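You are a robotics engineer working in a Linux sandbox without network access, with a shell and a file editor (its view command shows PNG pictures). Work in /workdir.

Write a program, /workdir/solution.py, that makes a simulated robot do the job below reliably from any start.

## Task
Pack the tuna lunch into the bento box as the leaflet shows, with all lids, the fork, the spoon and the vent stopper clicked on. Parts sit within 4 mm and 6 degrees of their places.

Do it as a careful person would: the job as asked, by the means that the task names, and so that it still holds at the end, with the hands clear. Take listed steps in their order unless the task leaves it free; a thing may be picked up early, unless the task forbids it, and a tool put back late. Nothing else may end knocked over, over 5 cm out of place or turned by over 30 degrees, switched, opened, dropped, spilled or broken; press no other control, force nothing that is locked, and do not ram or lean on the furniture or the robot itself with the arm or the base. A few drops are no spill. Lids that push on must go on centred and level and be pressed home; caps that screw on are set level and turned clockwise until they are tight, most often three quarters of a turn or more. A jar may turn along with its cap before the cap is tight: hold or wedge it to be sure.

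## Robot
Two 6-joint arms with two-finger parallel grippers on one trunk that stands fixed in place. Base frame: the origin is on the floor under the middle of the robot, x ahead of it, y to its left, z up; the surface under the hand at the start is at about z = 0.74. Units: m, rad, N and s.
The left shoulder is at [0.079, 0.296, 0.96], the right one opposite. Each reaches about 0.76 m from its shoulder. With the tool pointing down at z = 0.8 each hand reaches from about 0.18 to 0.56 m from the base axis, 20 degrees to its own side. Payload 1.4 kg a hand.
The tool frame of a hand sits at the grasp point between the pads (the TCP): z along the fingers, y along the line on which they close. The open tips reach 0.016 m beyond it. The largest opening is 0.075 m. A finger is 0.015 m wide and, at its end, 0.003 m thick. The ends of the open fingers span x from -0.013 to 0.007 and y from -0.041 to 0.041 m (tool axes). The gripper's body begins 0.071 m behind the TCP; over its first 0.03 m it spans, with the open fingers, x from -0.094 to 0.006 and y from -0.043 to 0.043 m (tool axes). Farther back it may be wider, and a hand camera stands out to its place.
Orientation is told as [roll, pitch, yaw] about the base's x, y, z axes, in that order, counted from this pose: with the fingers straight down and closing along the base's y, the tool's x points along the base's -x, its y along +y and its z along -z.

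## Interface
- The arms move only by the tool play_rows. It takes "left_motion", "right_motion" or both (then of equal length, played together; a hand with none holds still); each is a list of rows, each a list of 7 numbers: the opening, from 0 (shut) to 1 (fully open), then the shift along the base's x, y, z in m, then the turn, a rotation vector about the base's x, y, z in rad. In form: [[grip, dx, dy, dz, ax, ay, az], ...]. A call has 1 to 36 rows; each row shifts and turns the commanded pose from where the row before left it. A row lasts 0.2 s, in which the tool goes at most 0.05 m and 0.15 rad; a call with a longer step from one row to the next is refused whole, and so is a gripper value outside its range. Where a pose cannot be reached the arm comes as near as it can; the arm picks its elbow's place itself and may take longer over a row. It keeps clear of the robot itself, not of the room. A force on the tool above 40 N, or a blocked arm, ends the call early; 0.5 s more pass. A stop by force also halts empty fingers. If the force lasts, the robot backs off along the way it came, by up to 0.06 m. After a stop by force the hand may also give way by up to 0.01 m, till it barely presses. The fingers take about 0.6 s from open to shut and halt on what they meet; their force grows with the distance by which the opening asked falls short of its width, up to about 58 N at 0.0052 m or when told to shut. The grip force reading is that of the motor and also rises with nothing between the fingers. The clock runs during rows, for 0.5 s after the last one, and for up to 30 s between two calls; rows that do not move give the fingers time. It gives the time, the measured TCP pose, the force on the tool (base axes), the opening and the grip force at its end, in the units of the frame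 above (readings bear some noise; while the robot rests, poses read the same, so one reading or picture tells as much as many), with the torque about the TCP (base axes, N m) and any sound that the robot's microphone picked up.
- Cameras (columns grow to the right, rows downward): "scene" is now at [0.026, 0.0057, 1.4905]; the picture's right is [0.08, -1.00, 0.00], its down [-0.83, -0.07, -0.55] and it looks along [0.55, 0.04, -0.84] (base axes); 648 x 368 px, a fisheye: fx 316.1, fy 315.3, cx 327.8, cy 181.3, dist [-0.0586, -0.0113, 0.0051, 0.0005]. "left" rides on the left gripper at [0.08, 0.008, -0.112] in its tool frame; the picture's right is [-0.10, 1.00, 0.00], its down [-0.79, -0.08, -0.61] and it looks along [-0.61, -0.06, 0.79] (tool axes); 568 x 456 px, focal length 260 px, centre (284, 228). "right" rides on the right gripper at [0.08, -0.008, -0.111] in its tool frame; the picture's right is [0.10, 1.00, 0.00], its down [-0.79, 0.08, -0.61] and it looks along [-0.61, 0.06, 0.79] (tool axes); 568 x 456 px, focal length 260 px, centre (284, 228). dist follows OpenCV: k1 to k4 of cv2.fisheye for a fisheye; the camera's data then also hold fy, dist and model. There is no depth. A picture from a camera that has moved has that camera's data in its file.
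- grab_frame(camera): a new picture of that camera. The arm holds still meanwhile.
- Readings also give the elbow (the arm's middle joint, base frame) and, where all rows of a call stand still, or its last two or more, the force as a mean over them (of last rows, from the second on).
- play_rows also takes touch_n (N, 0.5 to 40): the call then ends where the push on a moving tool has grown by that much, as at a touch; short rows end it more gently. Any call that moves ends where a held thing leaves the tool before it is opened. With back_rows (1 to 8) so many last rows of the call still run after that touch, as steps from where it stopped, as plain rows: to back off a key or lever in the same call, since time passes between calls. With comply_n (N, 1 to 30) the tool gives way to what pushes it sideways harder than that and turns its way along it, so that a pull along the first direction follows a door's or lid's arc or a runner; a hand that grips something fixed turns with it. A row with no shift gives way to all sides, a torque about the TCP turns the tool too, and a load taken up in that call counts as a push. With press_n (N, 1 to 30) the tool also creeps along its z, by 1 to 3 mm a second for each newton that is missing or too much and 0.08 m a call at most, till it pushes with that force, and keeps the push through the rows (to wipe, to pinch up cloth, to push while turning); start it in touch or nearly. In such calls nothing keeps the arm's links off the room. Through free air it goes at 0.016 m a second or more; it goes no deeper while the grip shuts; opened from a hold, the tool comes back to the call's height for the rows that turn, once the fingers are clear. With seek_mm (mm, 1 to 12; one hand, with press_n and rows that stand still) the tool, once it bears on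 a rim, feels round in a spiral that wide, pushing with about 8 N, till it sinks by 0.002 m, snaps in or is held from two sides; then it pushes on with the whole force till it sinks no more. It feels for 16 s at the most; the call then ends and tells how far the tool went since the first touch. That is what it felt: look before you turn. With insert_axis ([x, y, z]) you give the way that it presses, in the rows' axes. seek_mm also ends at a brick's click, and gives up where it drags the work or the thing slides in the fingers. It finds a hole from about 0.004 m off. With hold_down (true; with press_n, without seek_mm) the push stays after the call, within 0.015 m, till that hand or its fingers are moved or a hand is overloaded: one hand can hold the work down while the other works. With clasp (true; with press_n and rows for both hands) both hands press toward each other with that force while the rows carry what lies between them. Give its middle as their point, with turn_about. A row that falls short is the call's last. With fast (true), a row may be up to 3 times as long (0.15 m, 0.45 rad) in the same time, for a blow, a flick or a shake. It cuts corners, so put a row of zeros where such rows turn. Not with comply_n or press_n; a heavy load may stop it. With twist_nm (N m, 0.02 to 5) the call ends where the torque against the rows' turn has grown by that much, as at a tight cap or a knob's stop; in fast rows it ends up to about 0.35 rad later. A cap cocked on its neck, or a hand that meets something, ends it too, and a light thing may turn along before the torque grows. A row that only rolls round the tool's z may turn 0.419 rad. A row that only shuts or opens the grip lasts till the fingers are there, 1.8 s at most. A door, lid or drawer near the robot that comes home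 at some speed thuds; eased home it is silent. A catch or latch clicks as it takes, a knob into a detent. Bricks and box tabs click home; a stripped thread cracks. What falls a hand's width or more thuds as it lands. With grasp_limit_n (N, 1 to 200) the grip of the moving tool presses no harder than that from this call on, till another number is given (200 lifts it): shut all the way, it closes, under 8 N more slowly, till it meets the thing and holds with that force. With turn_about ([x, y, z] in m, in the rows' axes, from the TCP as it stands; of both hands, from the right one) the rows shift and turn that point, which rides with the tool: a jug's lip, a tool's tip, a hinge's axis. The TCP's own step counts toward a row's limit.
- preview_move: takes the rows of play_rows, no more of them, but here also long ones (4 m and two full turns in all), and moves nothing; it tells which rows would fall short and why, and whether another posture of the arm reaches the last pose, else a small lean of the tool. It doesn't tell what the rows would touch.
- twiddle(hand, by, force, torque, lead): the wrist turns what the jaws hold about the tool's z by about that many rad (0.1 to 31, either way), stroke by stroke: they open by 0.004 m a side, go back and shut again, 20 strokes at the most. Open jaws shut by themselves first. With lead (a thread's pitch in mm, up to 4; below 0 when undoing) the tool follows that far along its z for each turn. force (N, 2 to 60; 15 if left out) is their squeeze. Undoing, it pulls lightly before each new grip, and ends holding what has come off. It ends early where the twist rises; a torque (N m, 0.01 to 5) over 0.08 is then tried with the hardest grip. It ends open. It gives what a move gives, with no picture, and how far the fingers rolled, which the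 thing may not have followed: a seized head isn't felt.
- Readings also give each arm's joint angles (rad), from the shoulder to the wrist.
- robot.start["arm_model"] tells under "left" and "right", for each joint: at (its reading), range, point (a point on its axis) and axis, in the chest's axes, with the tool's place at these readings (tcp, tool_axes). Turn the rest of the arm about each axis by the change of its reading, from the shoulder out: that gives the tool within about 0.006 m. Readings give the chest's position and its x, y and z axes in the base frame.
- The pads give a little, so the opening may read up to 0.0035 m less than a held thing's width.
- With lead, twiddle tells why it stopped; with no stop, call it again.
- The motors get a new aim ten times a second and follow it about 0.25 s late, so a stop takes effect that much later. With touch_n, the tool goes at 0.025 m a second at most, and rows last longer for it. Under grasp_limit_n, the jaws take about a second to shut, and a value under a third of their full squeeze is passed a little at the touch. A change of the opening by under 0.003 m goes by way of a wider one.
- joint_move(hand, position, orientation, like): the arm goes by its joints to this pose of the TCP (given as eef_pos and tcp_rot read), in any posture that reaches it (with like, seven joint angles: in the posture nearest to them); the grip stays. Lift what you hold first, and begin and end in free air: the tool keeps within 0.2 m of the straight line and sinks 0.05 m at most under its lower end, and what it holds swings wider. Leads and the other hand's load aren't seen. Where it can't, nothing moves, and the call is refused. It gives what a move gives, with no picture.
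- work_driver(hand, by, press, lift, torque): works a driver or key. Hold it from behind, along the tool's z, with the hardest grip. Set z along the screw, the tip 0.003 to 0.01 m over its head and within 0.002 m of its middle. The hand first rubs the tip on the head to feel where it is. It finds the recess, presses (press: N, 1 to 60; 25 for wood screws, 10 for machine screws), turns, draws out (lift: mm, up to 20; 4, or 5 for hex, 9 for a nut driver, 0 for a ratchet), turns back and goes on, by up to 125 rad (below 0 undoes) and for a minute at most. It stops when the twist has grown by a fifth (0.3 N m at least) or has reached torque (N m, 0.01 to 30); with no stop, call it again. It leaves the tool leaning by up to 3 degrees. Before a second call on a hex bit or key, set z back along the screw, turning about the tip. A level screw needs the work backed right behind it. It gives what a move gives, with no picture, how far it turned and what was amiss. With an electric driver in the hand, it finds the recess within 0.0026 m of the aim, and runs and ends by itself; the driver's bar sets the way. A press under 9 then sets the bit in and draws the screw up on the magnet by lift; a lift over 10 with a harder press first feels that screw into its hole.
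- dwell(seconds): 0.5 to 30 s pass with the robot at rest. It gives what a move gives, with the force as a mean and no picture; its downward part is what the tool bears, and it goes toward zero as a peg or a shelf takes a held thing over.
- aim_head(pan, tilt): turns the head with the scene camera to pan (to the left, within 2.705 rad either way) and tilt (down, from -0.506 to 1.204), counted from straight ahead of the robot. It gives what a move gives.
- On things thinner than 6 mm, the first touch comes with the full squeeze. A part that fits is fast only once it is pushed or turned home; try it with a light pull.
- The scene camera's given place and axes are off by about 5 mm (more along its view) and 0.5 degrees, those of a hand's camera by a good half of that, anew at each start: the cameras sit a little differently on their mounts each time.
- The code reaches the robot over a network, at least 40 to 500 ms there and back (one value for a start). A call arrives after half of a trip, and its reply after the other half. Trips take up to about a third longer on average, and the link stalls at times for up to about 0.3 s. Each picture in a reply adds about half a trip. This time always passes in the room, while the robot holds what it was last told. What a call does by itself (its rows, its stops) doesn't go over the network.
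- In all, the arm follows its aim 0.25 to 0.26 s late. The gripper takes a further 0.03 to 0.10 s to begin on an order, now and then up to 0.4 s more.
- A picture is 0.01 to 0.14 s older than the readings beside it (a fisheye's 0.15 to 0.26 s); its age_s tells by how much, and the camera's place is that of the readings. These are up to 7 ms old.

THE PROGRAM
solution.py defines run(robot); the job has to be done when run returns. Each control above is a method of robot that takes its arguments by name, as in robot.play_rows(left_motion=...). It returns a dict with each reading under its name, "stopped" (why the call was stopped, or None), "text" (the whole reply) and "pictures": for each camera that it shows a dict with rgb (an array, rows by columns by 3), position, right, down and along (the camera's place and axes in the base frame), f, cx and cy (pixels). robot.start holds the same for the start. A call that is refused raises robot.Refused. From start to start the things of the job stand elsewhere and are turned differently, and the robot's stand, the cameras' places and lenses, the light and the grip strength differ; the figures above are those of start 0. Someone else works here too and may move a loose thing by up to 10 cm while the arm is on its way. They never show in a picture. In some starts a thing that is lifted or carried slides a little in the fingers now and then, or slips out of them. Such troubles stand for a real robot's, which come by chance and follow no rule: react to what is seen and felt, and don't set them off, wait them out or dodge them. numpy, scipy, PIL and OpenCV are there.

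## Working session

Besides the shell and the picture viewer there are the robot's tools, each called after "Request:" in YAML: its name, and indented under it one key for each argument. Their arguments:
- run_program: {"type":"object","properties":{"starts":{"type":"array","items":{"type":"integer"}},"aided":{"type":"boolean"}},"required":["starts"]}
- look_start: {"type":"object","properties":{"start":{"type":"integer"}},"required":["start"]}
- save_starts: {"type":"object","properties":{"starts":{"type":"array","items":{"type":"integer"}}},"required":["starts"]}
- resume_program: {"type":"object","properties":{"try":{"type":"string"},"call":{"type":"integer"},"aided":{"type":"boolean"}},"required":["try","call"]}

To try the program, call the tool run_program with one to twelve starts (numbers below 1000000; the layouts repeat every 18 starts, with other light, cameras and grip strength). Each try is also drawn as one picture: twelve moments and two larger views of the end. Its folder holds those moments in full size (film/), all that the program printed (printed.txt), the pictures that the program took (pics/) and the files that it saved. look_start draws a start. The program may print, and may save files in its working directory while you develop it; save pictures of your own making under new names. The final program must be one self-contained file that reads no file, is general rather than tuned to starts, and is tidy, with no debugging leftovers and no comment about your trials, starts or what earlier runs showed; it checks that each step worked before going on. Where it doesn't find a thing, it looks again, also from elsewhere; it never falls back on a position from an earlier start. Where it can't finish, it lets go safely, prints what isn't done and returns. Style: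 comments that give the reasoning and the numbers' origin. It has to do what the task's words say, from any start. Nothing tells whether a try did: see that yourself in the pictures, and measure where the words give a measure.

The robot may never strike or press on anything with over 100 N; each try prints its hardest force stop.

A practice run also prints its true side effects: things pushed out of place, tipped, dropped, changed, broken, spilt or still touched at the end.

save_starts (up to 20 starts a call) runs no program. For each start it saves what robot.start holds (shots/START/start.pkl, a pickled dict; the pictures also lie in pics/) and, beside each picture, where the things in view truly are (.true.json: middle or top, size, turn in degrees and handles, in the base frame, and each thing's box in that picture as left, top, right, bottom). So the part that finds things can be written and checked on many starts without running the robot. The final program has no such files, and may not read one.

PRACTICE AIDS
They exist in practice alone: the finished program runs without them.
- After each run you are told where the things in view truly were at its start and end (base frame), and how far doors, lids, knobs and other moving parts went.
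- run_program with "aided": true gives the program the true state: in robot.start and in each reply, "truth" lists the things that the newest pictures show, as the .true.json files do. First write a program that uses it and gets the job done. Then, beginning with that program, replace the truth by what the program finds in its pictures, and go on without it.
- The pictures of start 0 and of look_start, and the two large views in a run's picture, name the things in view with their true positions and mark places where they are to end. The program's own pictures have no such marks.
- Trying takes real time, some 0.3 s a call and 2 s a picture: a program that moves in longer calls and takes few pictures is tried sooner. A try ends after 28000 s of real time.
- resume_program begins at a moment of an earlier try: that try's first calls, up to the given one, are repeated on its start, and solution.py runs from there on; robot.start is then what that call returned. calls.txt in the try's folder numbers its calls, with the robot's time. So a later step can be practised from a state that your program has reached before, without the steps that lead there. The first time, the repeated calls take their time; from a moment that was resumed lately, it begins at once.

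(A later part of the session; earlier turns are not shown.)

View /workdir/v/a.png

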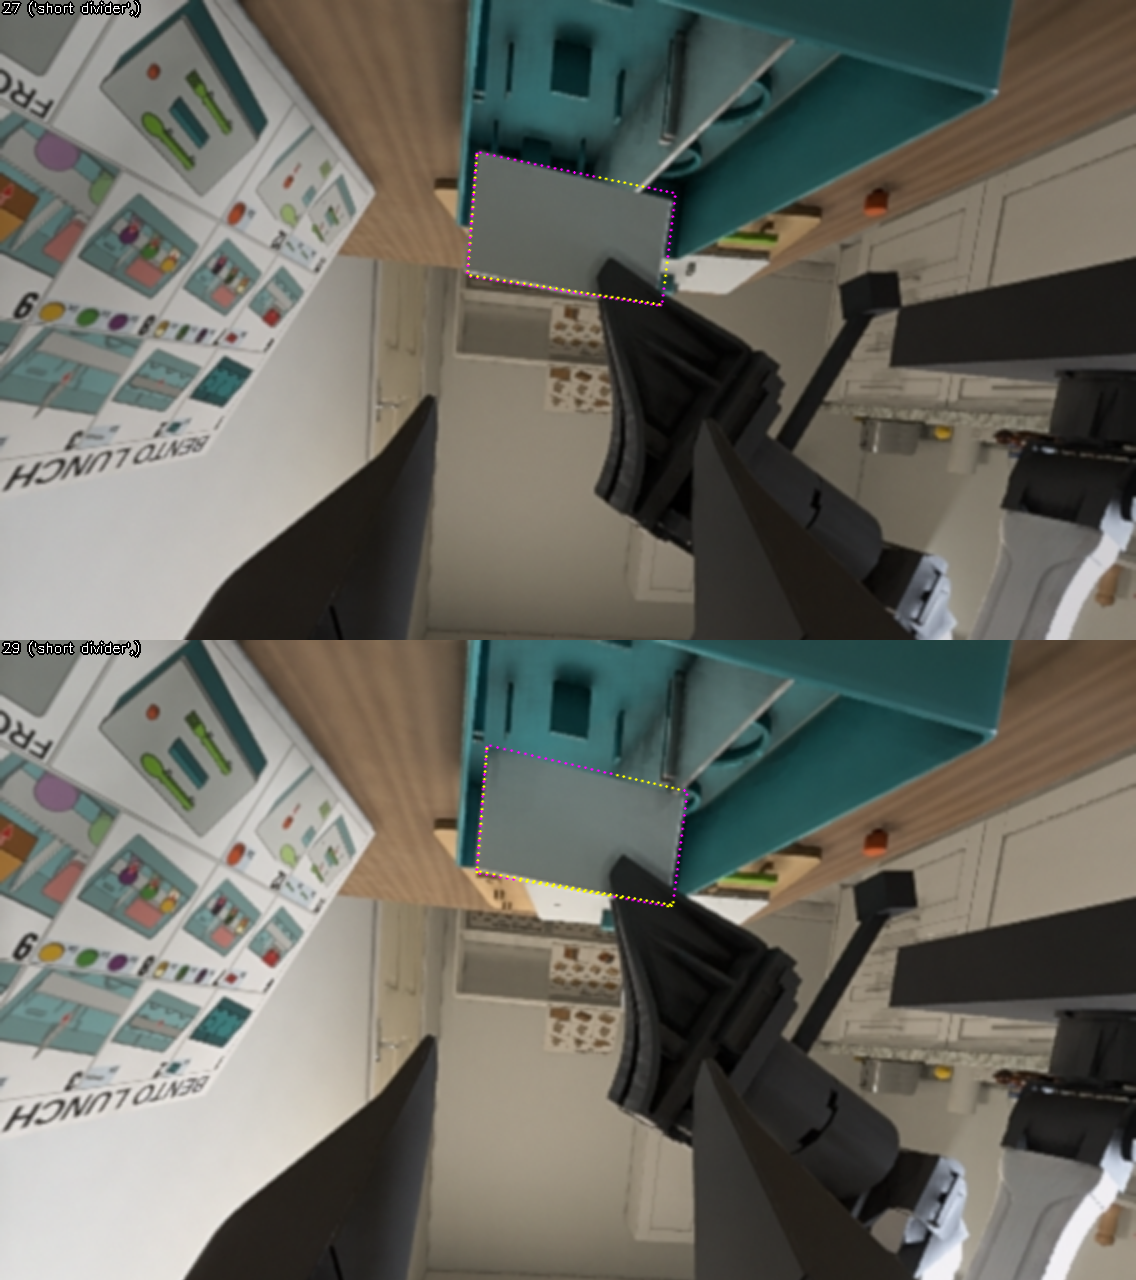

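```bash
cd /workdir; wc -l src/*; cat src/j_job.py
```

```text
    96 src/a_geom.py
   134 src/b1_solid.py
   117 src/b2_parts.py
    61 src/c_kin.py
   232 src/d1_vision.py
   181 src/d2_search.py
   164 src/e_belief.py
   129 src/f_grasp.py
   213 src/g_plan.py
   220 src/h_arm.py
   269 src/i_eyes.py
   524 src/j_job.py
  2340 total


# ---------------------------------------------------------------- the job

class Job:
    def __init__(self, robot):
        self.robot, self.belief = robot, Belief(robot.start)
        self.arms = {hand: Arm(robot, self.belief, hand) for hand in HANDS}
        self.eyes = Eyes(robot, self.belief, self.arms)
        self.done, self.shunned, self.clicked, self.pressed = [], [], set(), set()

    # -------------------------------------------------------- getting about

    def floor(self, arm):
        """The height above which a hand and its load pass over everything."""
        belief = self.belief
        tops = [apply(belief.pose(n), SHAPES[n].corners)[:, 2].max() for n in belief.parent if n != arm.held]
        return max(tops + [TABLE + 0.062]) + (0.035 if arm.held else 0.025)

    def park(self, arm):
        if not arm.parked:
            arm.travel(Arm.PARKED[arm.hand], self.floor(arm), None if arm.held else 0.05)
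            arm.parked = True

    def go(self, arm, T, opening=None):
        """Travel to a pose; the other arm makes way first, unless it is holding out a part."""
        for other in self.arms.values():
            if other is not arm and not other.held:
                self.park(other)
        arm.travel(T, self.floor(arm), opening)

    def viewpoints(self, hand, point, distance, turn_by=0.0):
        """Reachable poses from which the hand's camera sees a point; first those about `turn_by` off the arm's direction."""
        arm = self.arms[hand]
        ahead = apply(self.belief.mount[hand], unit(np.array([0, -0.3, 1])) * distance)  # clear of the fingers
        toward = point - arm.kinematics.foot
        choices = np.array(list(itertools.product(np.arange(-120, 121, 10) * DEG, np.arange(-20, 61, 10) * DEG, (1, 1.2, 1.5))))
        tools = np.array([hand_pose(point, np.arctan2(toward[1], toward[0]) + yaw, lean) @ flat(*-ahead * scale)
                          for yaw, lean, scale in choices])
        bulk = arm.bulk() @ tools[:, :3, :3].transpose(0, 2, 1) + tools[:, None, :3, 3]
        rise = np.maximum(self.floor(arm) - bulk[..., 2].min(1), 0)[:, None] * UP
        tools[:, :3, 3] += rise
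        room = self.belief.reach(hand, tools)[1]
        cost = (np.abs(choices - [turn_by, 0, 1]) @ [1, 1, 2.4]) + np.exp(-room / 0.1) + 5 * rise[:, 2]
        order = np.argsort(cost)
        return tools[order[((room > 0.06) & (room_clearance(bulk + rise[:, None]).min(1) > 0.025))[order]]]

    def nearest_hand(self, point):
        return "left" if point[1] > 0 else "right"

    def inspect(self, name, turn_by=0.0, hand=None, **options):
        """Go to where a part can be seen well, and measure it."""
        shape = SHAPES[name]
        middle = apply(self.belief.pose(name), shape.middle)
        arm = self.arms[hand or self.nearest_hand(middle)]
        tools = self.viewpoints(arm.hand, middle, 0.18 + 0.5 * shape.radius, turn_by)[:150:5]
        if not len(tools):
            return False
        shown = np.array([self.eyes.shown(arm.hand, T, name) for T in tools])
        self.go(arm, tools[np.argmax(shown >= 0.7 * shown.max())], None if arm.held else WIDEST)
        return self.eyes.look(arm.hand, name, **options)

    def examine(self, name):
        """Look at a part from one side after another until it is made out."""
        for turn_by, margin in ((0.0, 8), (0.9, 5), (-0.9, 0)):
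            if name in self.belief.parent and self.inspect(name, turn_by, margin=margin):
                return True
        return False

    def survey(self):
        for arm in self.arms.values():
            self.park(arm)
        self.eyes.search("scene")

    def locate(self, name):
        """Make sure that there is a guess of where a part lies: from the head, then from the hands."""
        belief, eyes = self.belief, self.eyes
        if name not in belief.parent:
            self.survey()
        if name not in belief.parent:
            self.scan(name)
        if name not in belief.parent:
            eyes.wrong[name].clear()
            raise Trouble("it is nowhere to be seen")

    def scan(self, name):
        """Look over the table, each time from where most is seen of the places at which the part may be."""
        belief, eyes = self.belief, self.eyes
        places = np.array([p for p in eyes.ground.points[::6, ::6].reshape(-1, 3) if within_reach(p)])
        from_head = places - belief.pose(("scene", "camera"))[:3, 3]
        hidden = cast([(SHAPES[n], belief.pose(n)) for n in belief.parent], places - from_head, unit(from_head), norm(from_head))[0]
        chance = (0.15 + np.isfinite(hidden)) * (0.05 + np.exp(-norm(places - eyes.last_seen.get(name, [0.4, 0.2, TABLE])) / 0.15))
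        options = []
        for x, y in itertools.product((0.25, 0.42, 0.6), np.arange(-0.45, 0.7, 0.16)):
            hand = self.nearest_hand((x, y))
            tools = self.viewpoints(hand, np.array([x, y, TABLE]), 0.26)
            options += [(hand, T) for T in tools[::len(tools) // 16 + 1]]
        shows = np.array([eyes.in_sight(hand, T, places) for hand, T in options])
        for _ in range(14):
            if name not in belief.parent:
                k = np.argmax(shows @ chance)
                chance[shows[k]] *= 0.1
                self.go(self.arms[options[k][0]], options[k][1], WIDEST)
                eyes.search(options[k][0])

    def calibrate(self):
        """Each hand looks at the box from several sides. That tells the box's place and the arms' errors."""
        self.robot.aim_head(pan=0.0, tilt=1.05)
        self.locate("box")
        for hand, turn_by in itertools.product(HANDS, (0.0, -1.1, 1.1)):
            if not self.inspect("box", turn_by, hand):
                self.refind_box()
                self.inspect("box", turn_by, hand)
        if "box" not in self.eyes.sure:
            raise Trouble("the box can't be made out")

    def refind_box(self):
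        """The box isn't where it was. What is in it or on it has gone with it."""
        for arm in self.arms.values():
            self.park(arm)
        self.eyes.search_box()

    # -------------------------------------------------------- one part

    def route(self, name):
        route = Route(self.belief, self.eyes.ground, name, self.shunned)
        legs = route.find()
        trace("route", name, route.cost, legs and [(l.hand, l.kind, round(np.arccos(-l.grasp[2, 2]) / DEG), (l.pose @ l.grasp)[:3, 3], round(l.opening * 1000), l.short) for l in legs])
        return legs

    def fetch(self, name):
        """Find a part, look at it closely and pick it up."""
        belief, eyes = self.belief, self.eyes
        self.locate(name)
        if name not in eyes.sure and not self.examine(name):
            if name in belief.parent:
                eyes.lose(name, wrong=True)
            raise Trouble("it isn't where it seemed to be")
        if name in DIVIDERS:  # from the grasp it is seen edge-on, which leaves its place lengthwise in doubt
            self.inspect(name, 0.8)
        for _ in range(4):
            legs = self.route(name)
            if not legs:
                # One picture leaves the distance, and so the height, in doubt.
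                if not (self.inspect(name, 1.0) | self.inspect(name, -1.0)):
                    eyes.lose(name)
                    raise Trouble("it has gone from its place")
                legs = self.route(name)
            if not legs:
                eyes.lose(name)
                raise Trouble("no way was found to take it to its place")
            leg, planned = legs[0], belief.pose(name)
            arm, grasp = self.arms[leg.hand], inv(planned) @ leg.pose @ leg.grasp
            self.go(arm, self.before_grasp(name, planned @ grasp), leg.opening)
            if not eyes.look(leg.hand, name):
                eyes.lose(name)
                raise Trouble("it has gone from its place")
            if norm(difference(belief.pose(name), planned) * [1, 1, 1, 0.05, 0.05, 0.05]) < 0.005:
                break
        tool = belief.pose(name) @ grasp
        self.shunned.append((leg.hand, tool, 0.7))
        way, depth = self.way_in(name, tool)
        arm.creep(tool, depth + np.array([0.009, 0.004]), way, 1.2 * MM)
        # Only 6 mm at first, so that fingers which land on the part press it lightly.
        for left in sorted({max(depth - 0.006, 0), 0}, reverse=True):
            if arm.feel(shifted(tool, way * left), way, 0.0012 + 0.002 * (left > 0)) > 0.0035:
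                raise Trouble("the fingers met something")
        trace("at grasp", difference(arm.tool(), tool) * SHOW)
        self.take(arm, name)
        self.shunned.pop()
        self.pressed.discard(name)
        eyes.fallen.discard(name)

    def way_in(self, name, tool):
        """The direction along which the fingers slide over a part, and how far they go beyond its top."""
        way, corners = unit(UP - tool[:3, 1] * tool[2, 1]), gripper(WIDEST).corners
        top = (apply(self.belief.pose(name), SHAPES[name].corners) @ way).max()
        return way, top - (apply(tool, corners[corners[:, 2] >= 0]) @ way).min()

    def before_grasp(self, name, tool):
        way, depth = self.way_in(name, tool)
        return shifted(tool, way * (depth + 0.015))

    def take(self, arm, name):
        """Shut the fingers on a part. It comes to lie flat against them and midway between them."""
        belief, hold = self.belief, HOLDS[name]
        T = inv(arm.tool()) @ belief.pose(name)
        across = T[1, :3] * [1, 1, 0]  # the closing line in the part's axes
        if turns_of(name) != ROUND:
            across = np.round(unit(across) * 0.7072)
        across = T[:3, :3] @ unit(across)
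        askew = np.arccos(min(across[1], 1))
        if name in DIVIDERS and askew > 7 * DEG and not self.holder():
            # Squeezed askew it would jam in its stand, so it is first drawn out with a light grip.
            arm.set_fingers(0.0, 8)
            arm.glide(shifted(arm.tool(), UP * 0.018), free=False)
        arm.set_fingers(0.0, hold.force)
        trace("gap", name, arm.gap, T)
        if not hold.width * MM - 0.004 < arm.gap < hold.width * MM + (0.001 if name in DIVIDERS else 0.003):
            self.eyes.lose(name)
            arm.set_fingers(arm.gap + 0.012)
            raise Trouble("the fingers didn't close on it properly")
        T = twist(np.r_[0, 0, 0, unit(np.cross(across, [0, 1, 0])) * askew], PAD * 0.5) @ T
        T[1, 3] = 0
        axes = np.kron(np.eye(2), T[:3, :3].T)
        belief.put(name, SHAPES[name], T, axes @ spread([0.0012, 0.0004, 0.0012], [0.012, 0.03, 0.012]) @ axes.T, arm.hand)
        arm.held, arm.held_gap = name, arm.gap

    def let_go(self, arm, opening, parent=None, away=UP):
        name, belief = arm.held, self.belief
        arm.held = None
        if belief.parent[name] == arm.hand:
            belief.attach(name, parent)
            belief.loosen(name, leeway(name, 0.001, 0.02, 0.015))
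        arm.set_fingers(opening)
        arm.glide(shifted(arm.tool(), away * 0.04))

    def put_down(self, arm, leg):
        name = arm.held
        self.go(arm, shifted(leg.pose, UP * 0.015) @ inv(arm.in_hand()))
        self.belief.loosen(name, leeway(name, 0.001, 0.02, 0.01))
        self.eyes.look(arm.hand, name)
        tool = leg.pose @ inv(arm.in_hand())
        arm.creep(tool, (0.012,), within=0.002)
        arm.feel(shifted(tool, -UP * 0.012))  # the map may have taken the table for a board
        arm.nudge(arm.tool(), free=False)
        self.let_go(arm, leg.opening)
        if tilt_of(leg.pose) > 3 * DEG:  # it has settled on its own
            self.eyes.sure.discard(name)
            self.eyes.fallen.add(name)

    def hand_over(self, giver, leg, taking):
        name, taker, belief = giver.held, self.arms[taking.hand], self.belief
        self.go(giver, leg.pose @ inv(giver.in_hand()))
        back = flat(0, 0, -0.06)
        self.go(taker, belief.pose(name) @ taking.grasp @ back, taking.opening)
        belief.loosen(name, leeway(name, 0.001, 0.02, 0.01))
        self.eyes.look(taker.hand, name)
        tool = belief.pose(name) @ taking.grasp
        taker.creep(tool, (0.05, 0.04, 0.01, 0.0), -tool[:3, 2])
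        if taker.error(tool) > 0.005:
            taker.glide(tool @ back)
            raise Trouble("the other hand couldn't get at it")
        self.take(taker, name)
        self.let_go(giver, leg.opening, away=-giver.tool()[:3, 2])
        giver.glide(giver.tool() @ flat(0, 0, -0.03))
        self.park(giver)

    def offset(self, name):
        """Shift and turn of a part from its seat, in the seat's axes."""
        seat = SEATS[name]
        T = inv(self.belief.pose(seat.base) @ seat.pose) @ self.belief.pose(name)
        step = 2 * np.pi / seat.turns
        yaw = yaw_of(T) if seat.turns == ROUND else step * np.round(yaw_of(T) / step)
        return difference(T @ flat(yaw=-yaw), np.eye(4))

    def in_seat(self, name):
        """Whether a part is seen to sit in its place, by stricter measures than the task's 4 mm and 6 degrees."""
        if name not in self.eyes.sure or SEATS[name].base not in self.belief.parent:
            return False
        offset, seat = self.offset(name), SEATS[name]
        # A lid that rides on the rim with one side leans by its skirt's height over its width.
        lean = 0.55 * seat.entry / (SHAPES[name].high - SHAPES[name].low)[:2].max() + 0.3 * DEG
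        return (norm(offset[:2]) < 0.003 and abs(offset[2]) < 0.003 and abs(offset[5]) < 4 * DEG
                and norm(offset[3:5]) < (min(lean, 5 * DEG) if seat.clicks else 4.5 * DEG))

    def sight(self, arm, tool, name, rank):
        """Measure what a held lid is to cover from a little way off, since the lid hides it from above."""
        options, size = [], SHAPES[arm.held].radius
        for angle, distance in itertools.product(np.arange(12) * np.pi / 6, (0.6 * size + 0.02, size + 0.045)):
            T = shifted(tool, distance * np.array([np.cos(angle), np.sin(angle), 0]))
            if self.belief.reach(arm.hand, T)[1] > 0.06 and arm.room(T) > 0.012:
                options.append((self.eyes.shown(arm.hand, T, name) * (1 - 2 * distance), T))
        for _, T in sorted(options, key=lambda o: -o[0])[3 * rank::2][:2]:
            self.go(arm, T)
            if self.eyes.look(arm.hand, name):
                return True
        return not options

    def watch(self, arm, lowest):
        """Bring the free hand's camera to the side of a held divider, which its own hand sees only edge-on."""
        other = next(a for a in self.arms.values() if a is not arm)
        shape, plate, floor = SHAPES[arm.held], self.belief.pose(arm.held), self.floor(other)
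        middle = apply(plate, shape.middle)
        holder = [np.concatenate(both) for both in zip(arm.skeleton(arm.tool()), arm.skeleton(lowest))]
        options = []
        for rank, T in enumerate(self.viewpoints(other.hand, middle - UP * 0.02, 0.25)[::2]):
            sight_line = middle - self.eyes.camera_at(other.hand, T)[:3, 3]
            facing = min(abs(unit(sight_line) @ plate[:3, 1]), 0.7)
            if facing > 0.3 and len(options) < 60 and other.apart([T], holder) > 0.035:
                options.append((facing * self.eyes.shown(other.hand, T, arm.held) / norm(sight_line) / (300 + rank), T))
        for _, T in sorted(options, key=lambda o: -o[0])[:12]:
            if other.apart(other.path(T, floor), holder) > 0.025:
                other.travel(T, floor, WIDEST)
                return other
        return None

    def seat_pose(self, name):
        """The short divider spans from the box's slot to the long divider's, which has 1.4 mm of play lengthwise."""
        if name != "short divider" or "long divider" not in self.eyes.sure:
            return SEATS[name].pose
        play = np.clip(self.offset("long divider")[0], -0.0014, 0.0014)
        return flat(play / 2) @ SEATS[name].pose @ flat(yaw=play / 0.09)

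    def seat(self, arm, leg):
        """Bring the held part over its seat, feel it in past each of its guides, and let go."""
        name, belief, eyes = arm.held, self.belief, self.eyes
        seat, planned, clicks = SEATS[name], arm.in_hand(), arm.clicks
        spin = inv(belief.pose(seat.base) @ seat.pose) @ leg.pose
        rim = max(TABLE + SHAPES["box"].high[2] - leg.pose[2, 3], seat.entry)
        covers, aside, watcher = name.endswith("lid"), np.eye(4), None
        guides = ["long divider"] * (name == "short divider")

        def tool_at(height):
            return belief.pose(seat.base) @ self.seat_pose(name) @ spin @ aside @ flat(z=height) @ inv(arm.in_hand())

        def height():
            return self.offset(name)[2]

        def aim():
            belief.loosen(name, leeway(name, [0.0007, 0.0001, 0.0007], [0.002, 0.015], 0.001) if name in DIVIDERS
                          else leeway(name, 0.0007, 0.015, 0.005))
            if watcher:
                eyes.look(watcher.hand, name, also=guides)
            if not eyes.look(arm.hand, name, *[seat.base] * (not covers), also=guides):
                if name in eyes.seen or not self.inspect(seat.base, hand=arm.hand):
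                    self.refind_box()
                raise Trouble("it or its seat can't be seen")
            trace("aimed", self.offset(name) * SHOW)
            if norm(difference(arm.in_hand(), planned) * [1, 1, 1, 0.05, 0.05, 0.05]) > 0.006:
                raise Trouble("it has slid in the fingers")

        def caught(guide):
            """A plate that lands on one end swivels in the fingers and is hardly felt, so look."""
            belief.loosen(name, leeway(name, [0.0005, 0.0001, 0.001], [0.002, 0.02], 0.001))
            eyes.look(watcher.hand, name)
            trace("watched", self.offset(name) * SHOW)
            return height() + abs(self.offset(name)[4]) * SHAPES[name].high[0] > guide - 0.0012

        def goes_in():
            for guide in (rim, seat.entry) if name in DIVIDERS else (seat.entry,):
                if height() > guide - 0.002:
                    arm.creep(tool_at(guide), [d for d in (0.012, 0.007) if guide + d < height()] + [0.003])
                    trace("creep", self.offset(name) * SHOW)
                    short = arm.feel(tool_at(guide - 0.005), near=0.002)
                    trace("probe", guide * 1000, self.offset(name) * SHOW, arm.force)
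                    if short > 0.003 and arm.clicks == clicks or watcher and caught(guide):
                        return False
            while arm.clicks == clicks and height() > leg.short + 0.001:
                goal = max(height() - 0.012, leg.short - 0.001)
                short = arm.feel(tool_at(goal), near=0.002)
                trace("down", goal * 1000, self.offset(name) * SHOW, arm.force)
                if short > 0.002 or goal < leg.short:
                    break
            if seat.clicks and arm.clicks == clicks and height() < 0.004:
                self.push_home(arm, tool_at(height() - 0.001), (6, 10))
            return arm.clicks > clicks or height() < leg.short + (0.006 if name in DIVIDERS else 0.003)

        for attempt in range(12):
            if attempt % 4 == 0:
                belief.loosen("box", leeway("box", [0.0007, 0.0007, 0], 0, 0.003))
                if covers and not self.sight(arm, tool_at(rim + 0.026), seat.base, attempt // 4):
                    self.refind_box()
                    raise Trouble("what it goes on can't be seen")
                if watcher is None:
                    self.go(arm, tool_at(rim + 0.02))
                    watcher = self.watch(arm, tool_at(0)) if name in DIVIDERS else None
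                    trace("watcher", watcher and watcher.tool())
                else:
                    arm.glide(tool_at(rim + 0.02))
                aim()
            # Each further try is made at the next point of a sunflower pattern round the aim.
            # A divider has room lengthwise, so for it the pattern is one of shift and turn across its slots.
            a, b = 0.0007 * np.sqrt(attempt) * np.array([np.cos(2.4 * attempt), np.sin(2.4 * attempt)])
            aside = flat(0, 0.7 * a, 0, 0.7 * b / SHAPES[name].radius) if watcher else flat(a, b)
            if attempt % 4 or rim > seat.entry + 0.005:
                arm.glide(tool_at((seat.entry if height() < rim - 0.002 or name not in DIVIDERS else rim) + 0.016))
                aim()
            if goes_in():
                break
        else:
            arm.glide(tool_at(rim + 0.02))
            raise Trouble("it won't go in")
        arm.nudge(arm.tool(), free=False)
        self.let_go(arm, leg.opening, seat.base)
        if watcher:
            eyes.look(watcher.hand, name)
        self.verify(arm, name, arm.clicks > clicks)

    def verify(self, arm, name, clicked):
        """See where a part has come to rest. Only a part that is centred and level can click."""
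        belief, seat = self.belief, SEATS[name]
        belief.loosen("box", leeway("box", [0.001, 0.001, 0], 0, 0.005))
        if clicked:
            self.clicked.add(name)
            T = inv(belief.pose(seat.base)) @ belief.pose(name)
            T = seat.pose @ flat(yaw=yaw_of(inv(seat.pose) @ T) - self.offset(name)[5])
            belief.put(name, SHAPES[name], T, leeway(name, 0.0003, 0.002, 0.002), seat.base)
        else:
            belief.loosen(name, leeway(name, [0.001, 0.001, 0.003], 0.02, 0.01))
        seen = self.eyes.look(arm.hand, name)
        for turn_by in (0.0, 0.9):
            if not clicked and not (seen and self.in_seat(name)):
                belief.loosen(name, leeway(name, 0.002, 0.03, 0.02))
                seen = self.inspect(name, turn_by, arm.hand)
        trace("seated", name, clicked, seen, self.in_seat(name), self.offset(name) * SHOW)
        trace_truth(name)
        if not clicked and not seen:
            self.eyes.lose(name)
            raise Trouble("it can't be seen in its place")

    def push_home(self, arm, tool, pushes):
        """Push ever harder (N) until a click is heard."""
        clicks = arm.clicks
        for push in pushes:
            stopped = arm.follow([tool], free=False, push=push)
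            trace("pushed", push, arm.clicks - clicks, difference(arm.tool(), tool) * SHOW, arm.force)
            if stopped or arm.clicks > clicks:
                break

    def press(self, name):
        """Press a part home with the tips of the shut fingers, using the arm and posture that yield least."""
        belief, closed = self.belief, gripper(0.0)
        top = np.array([-0.021 * (name in CUTLERY), 0, SHAPES[name].high[2]])
        things = [(SHAPES[n], belief.pose(n)) for n in belief.parent if n != name]
        tools = np.array([hand_pose((0, 0, 0), yaw * DEG, lean * DEG) for yaw in range(0, 360, 15) for lean in range(-10, 51, 10)])
        tools[:, :3, 3] = [-(closed.corners @ T[:3, :3].T)[np.argsort(closed.corners @ T[2, :3])[:4]].mean(0) for T in tools]
        options = []
        for hand, arm in self.arms.items():
            placed = np.array([shifted(T, apply(belief.pose(name), top)) for T in tools])
            for T, relative, q, room in zip(placed, tools, *belief.reach(hand, placed)):
                if room > 0.08 and room_clearance(apply(T, closed.hull)).min() > 0.01:
                    give = norm(difference(arm.kinematics.chain(q + arm.yielding(q, 25))[0], T)[:3])
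                    options.append((give * 10 + np.exp(-room / 0.1) + 0.3 * abs(q[5]), hand, relative, T))
        for cost, hand, relative, T in sorted(options, key=lambda o: o[0]):
            if closed.clearance(shifted(T, -UP * 0.005), things) > 0.003:
                break
        else:
            raise Trouble("no hand can press it")
        arm = self.arms[hand]
        trace("press", name, hand, cost, T)
        self.go(arm, shifted(T, UP * 0.03), 0.04)
        if not self.eyes.look(hand, name):
            self.refind_box()
            raise Trouble("it can't be seen in its place")
        arm.set_fingers(0.0)
        T, clicks = shifted(relative, apply(belief.pose(name), top)), arm.clicks
        arm.creep(T, (0.012, 0.005), within=0.001)
        arm.feel(shifted(T, -UP * 0.004))
        if arm.clicks == clicks:
            self.push_home(arm, shifted(T, -UP * 0.002), range(10, 37, 5))
        arm.nudge(arm.tool(), free=False, stride=0.02)
        arm.glide(shifted(T, UP * 0.02))
        arm.opening = 0.05
        arm.glide(shifted(T, UP * 0.04))
        self.pressed.add(name)
        self.verify(arm, name, arm.clicks > clicks)

    def holder(self):
        return next((arm for arm in self.arms.values() if arm.held), None)

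    def step(self, name):
        """Do the next thing that a part needs."""
        holder = self.holder()
        if not holder:
            return self.press(name) if self.in_seat(name) and name not in self.pressed else self.fetch(name)
        legs = self.route(name)
        if not legs:
            raise Trouble("no way was found to go on")
        if legs[0].kind == SEAT:
            self.seat(holder, legs[0])
        elif legs[0].kind == PUT_DOWN:
            self.put_down(holder, legs[0])
        else:
            self.hand_over(holder, legs[0], legs[1])

    def after_slip(self, arm):
        """Look below the place where a part has left the fingers."""
        name, arm.held = arm.held, None
        self.belief.attach(name, None)
        trace("fell from", self.belief.pose(name))
        self.eyes.lose(name)
        self.eyes.fallen.add(name)
        for T in self.viewpoints(arm.hand, self.eyes.last_seen[name], 0.28)[:1]:
            self.go(arm, T, WIDEST)
            self.eyes.search(arm.hand)
        trace_truth(name)
        trace_checkpoint(self, "fallen " + name)

    def pack(self, name):
        """Work on a part until it sits in its place. False if that doesn't come about."""
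        self.shunned, troubles = [], 0
        for _ in range(24):
            if name in self.clicked or not SEATS[name].clicks and not self.holder() and self.in_seat(name):
                return True
            try:
                self.step(name)
            except Trouble as trouble:
                print(f"{name}: {trouble}")
                trace("TROUBLE", name, str(trouble))
                if isinstance(trouble, Slipped):
                    self.after_slip(self.holder())
                troubles += 1
                if troubles > 5:
                    break
        return False

    def run(self):
        if "box" not in self.eyes.sure:
            self.calibrate()
        for name in SEATS:
            if name not in self.done:
                trace_checkpoint(self, name)
                if not self.pack(name):
                    trace("FAILED", name)
                    if self.holder() or name in DIVIDERS:
                        return
                self.done.append(name)
        for arm in self.arms.values():
            self.park(arm)


def run(robot):
    Job(robot).run()
```

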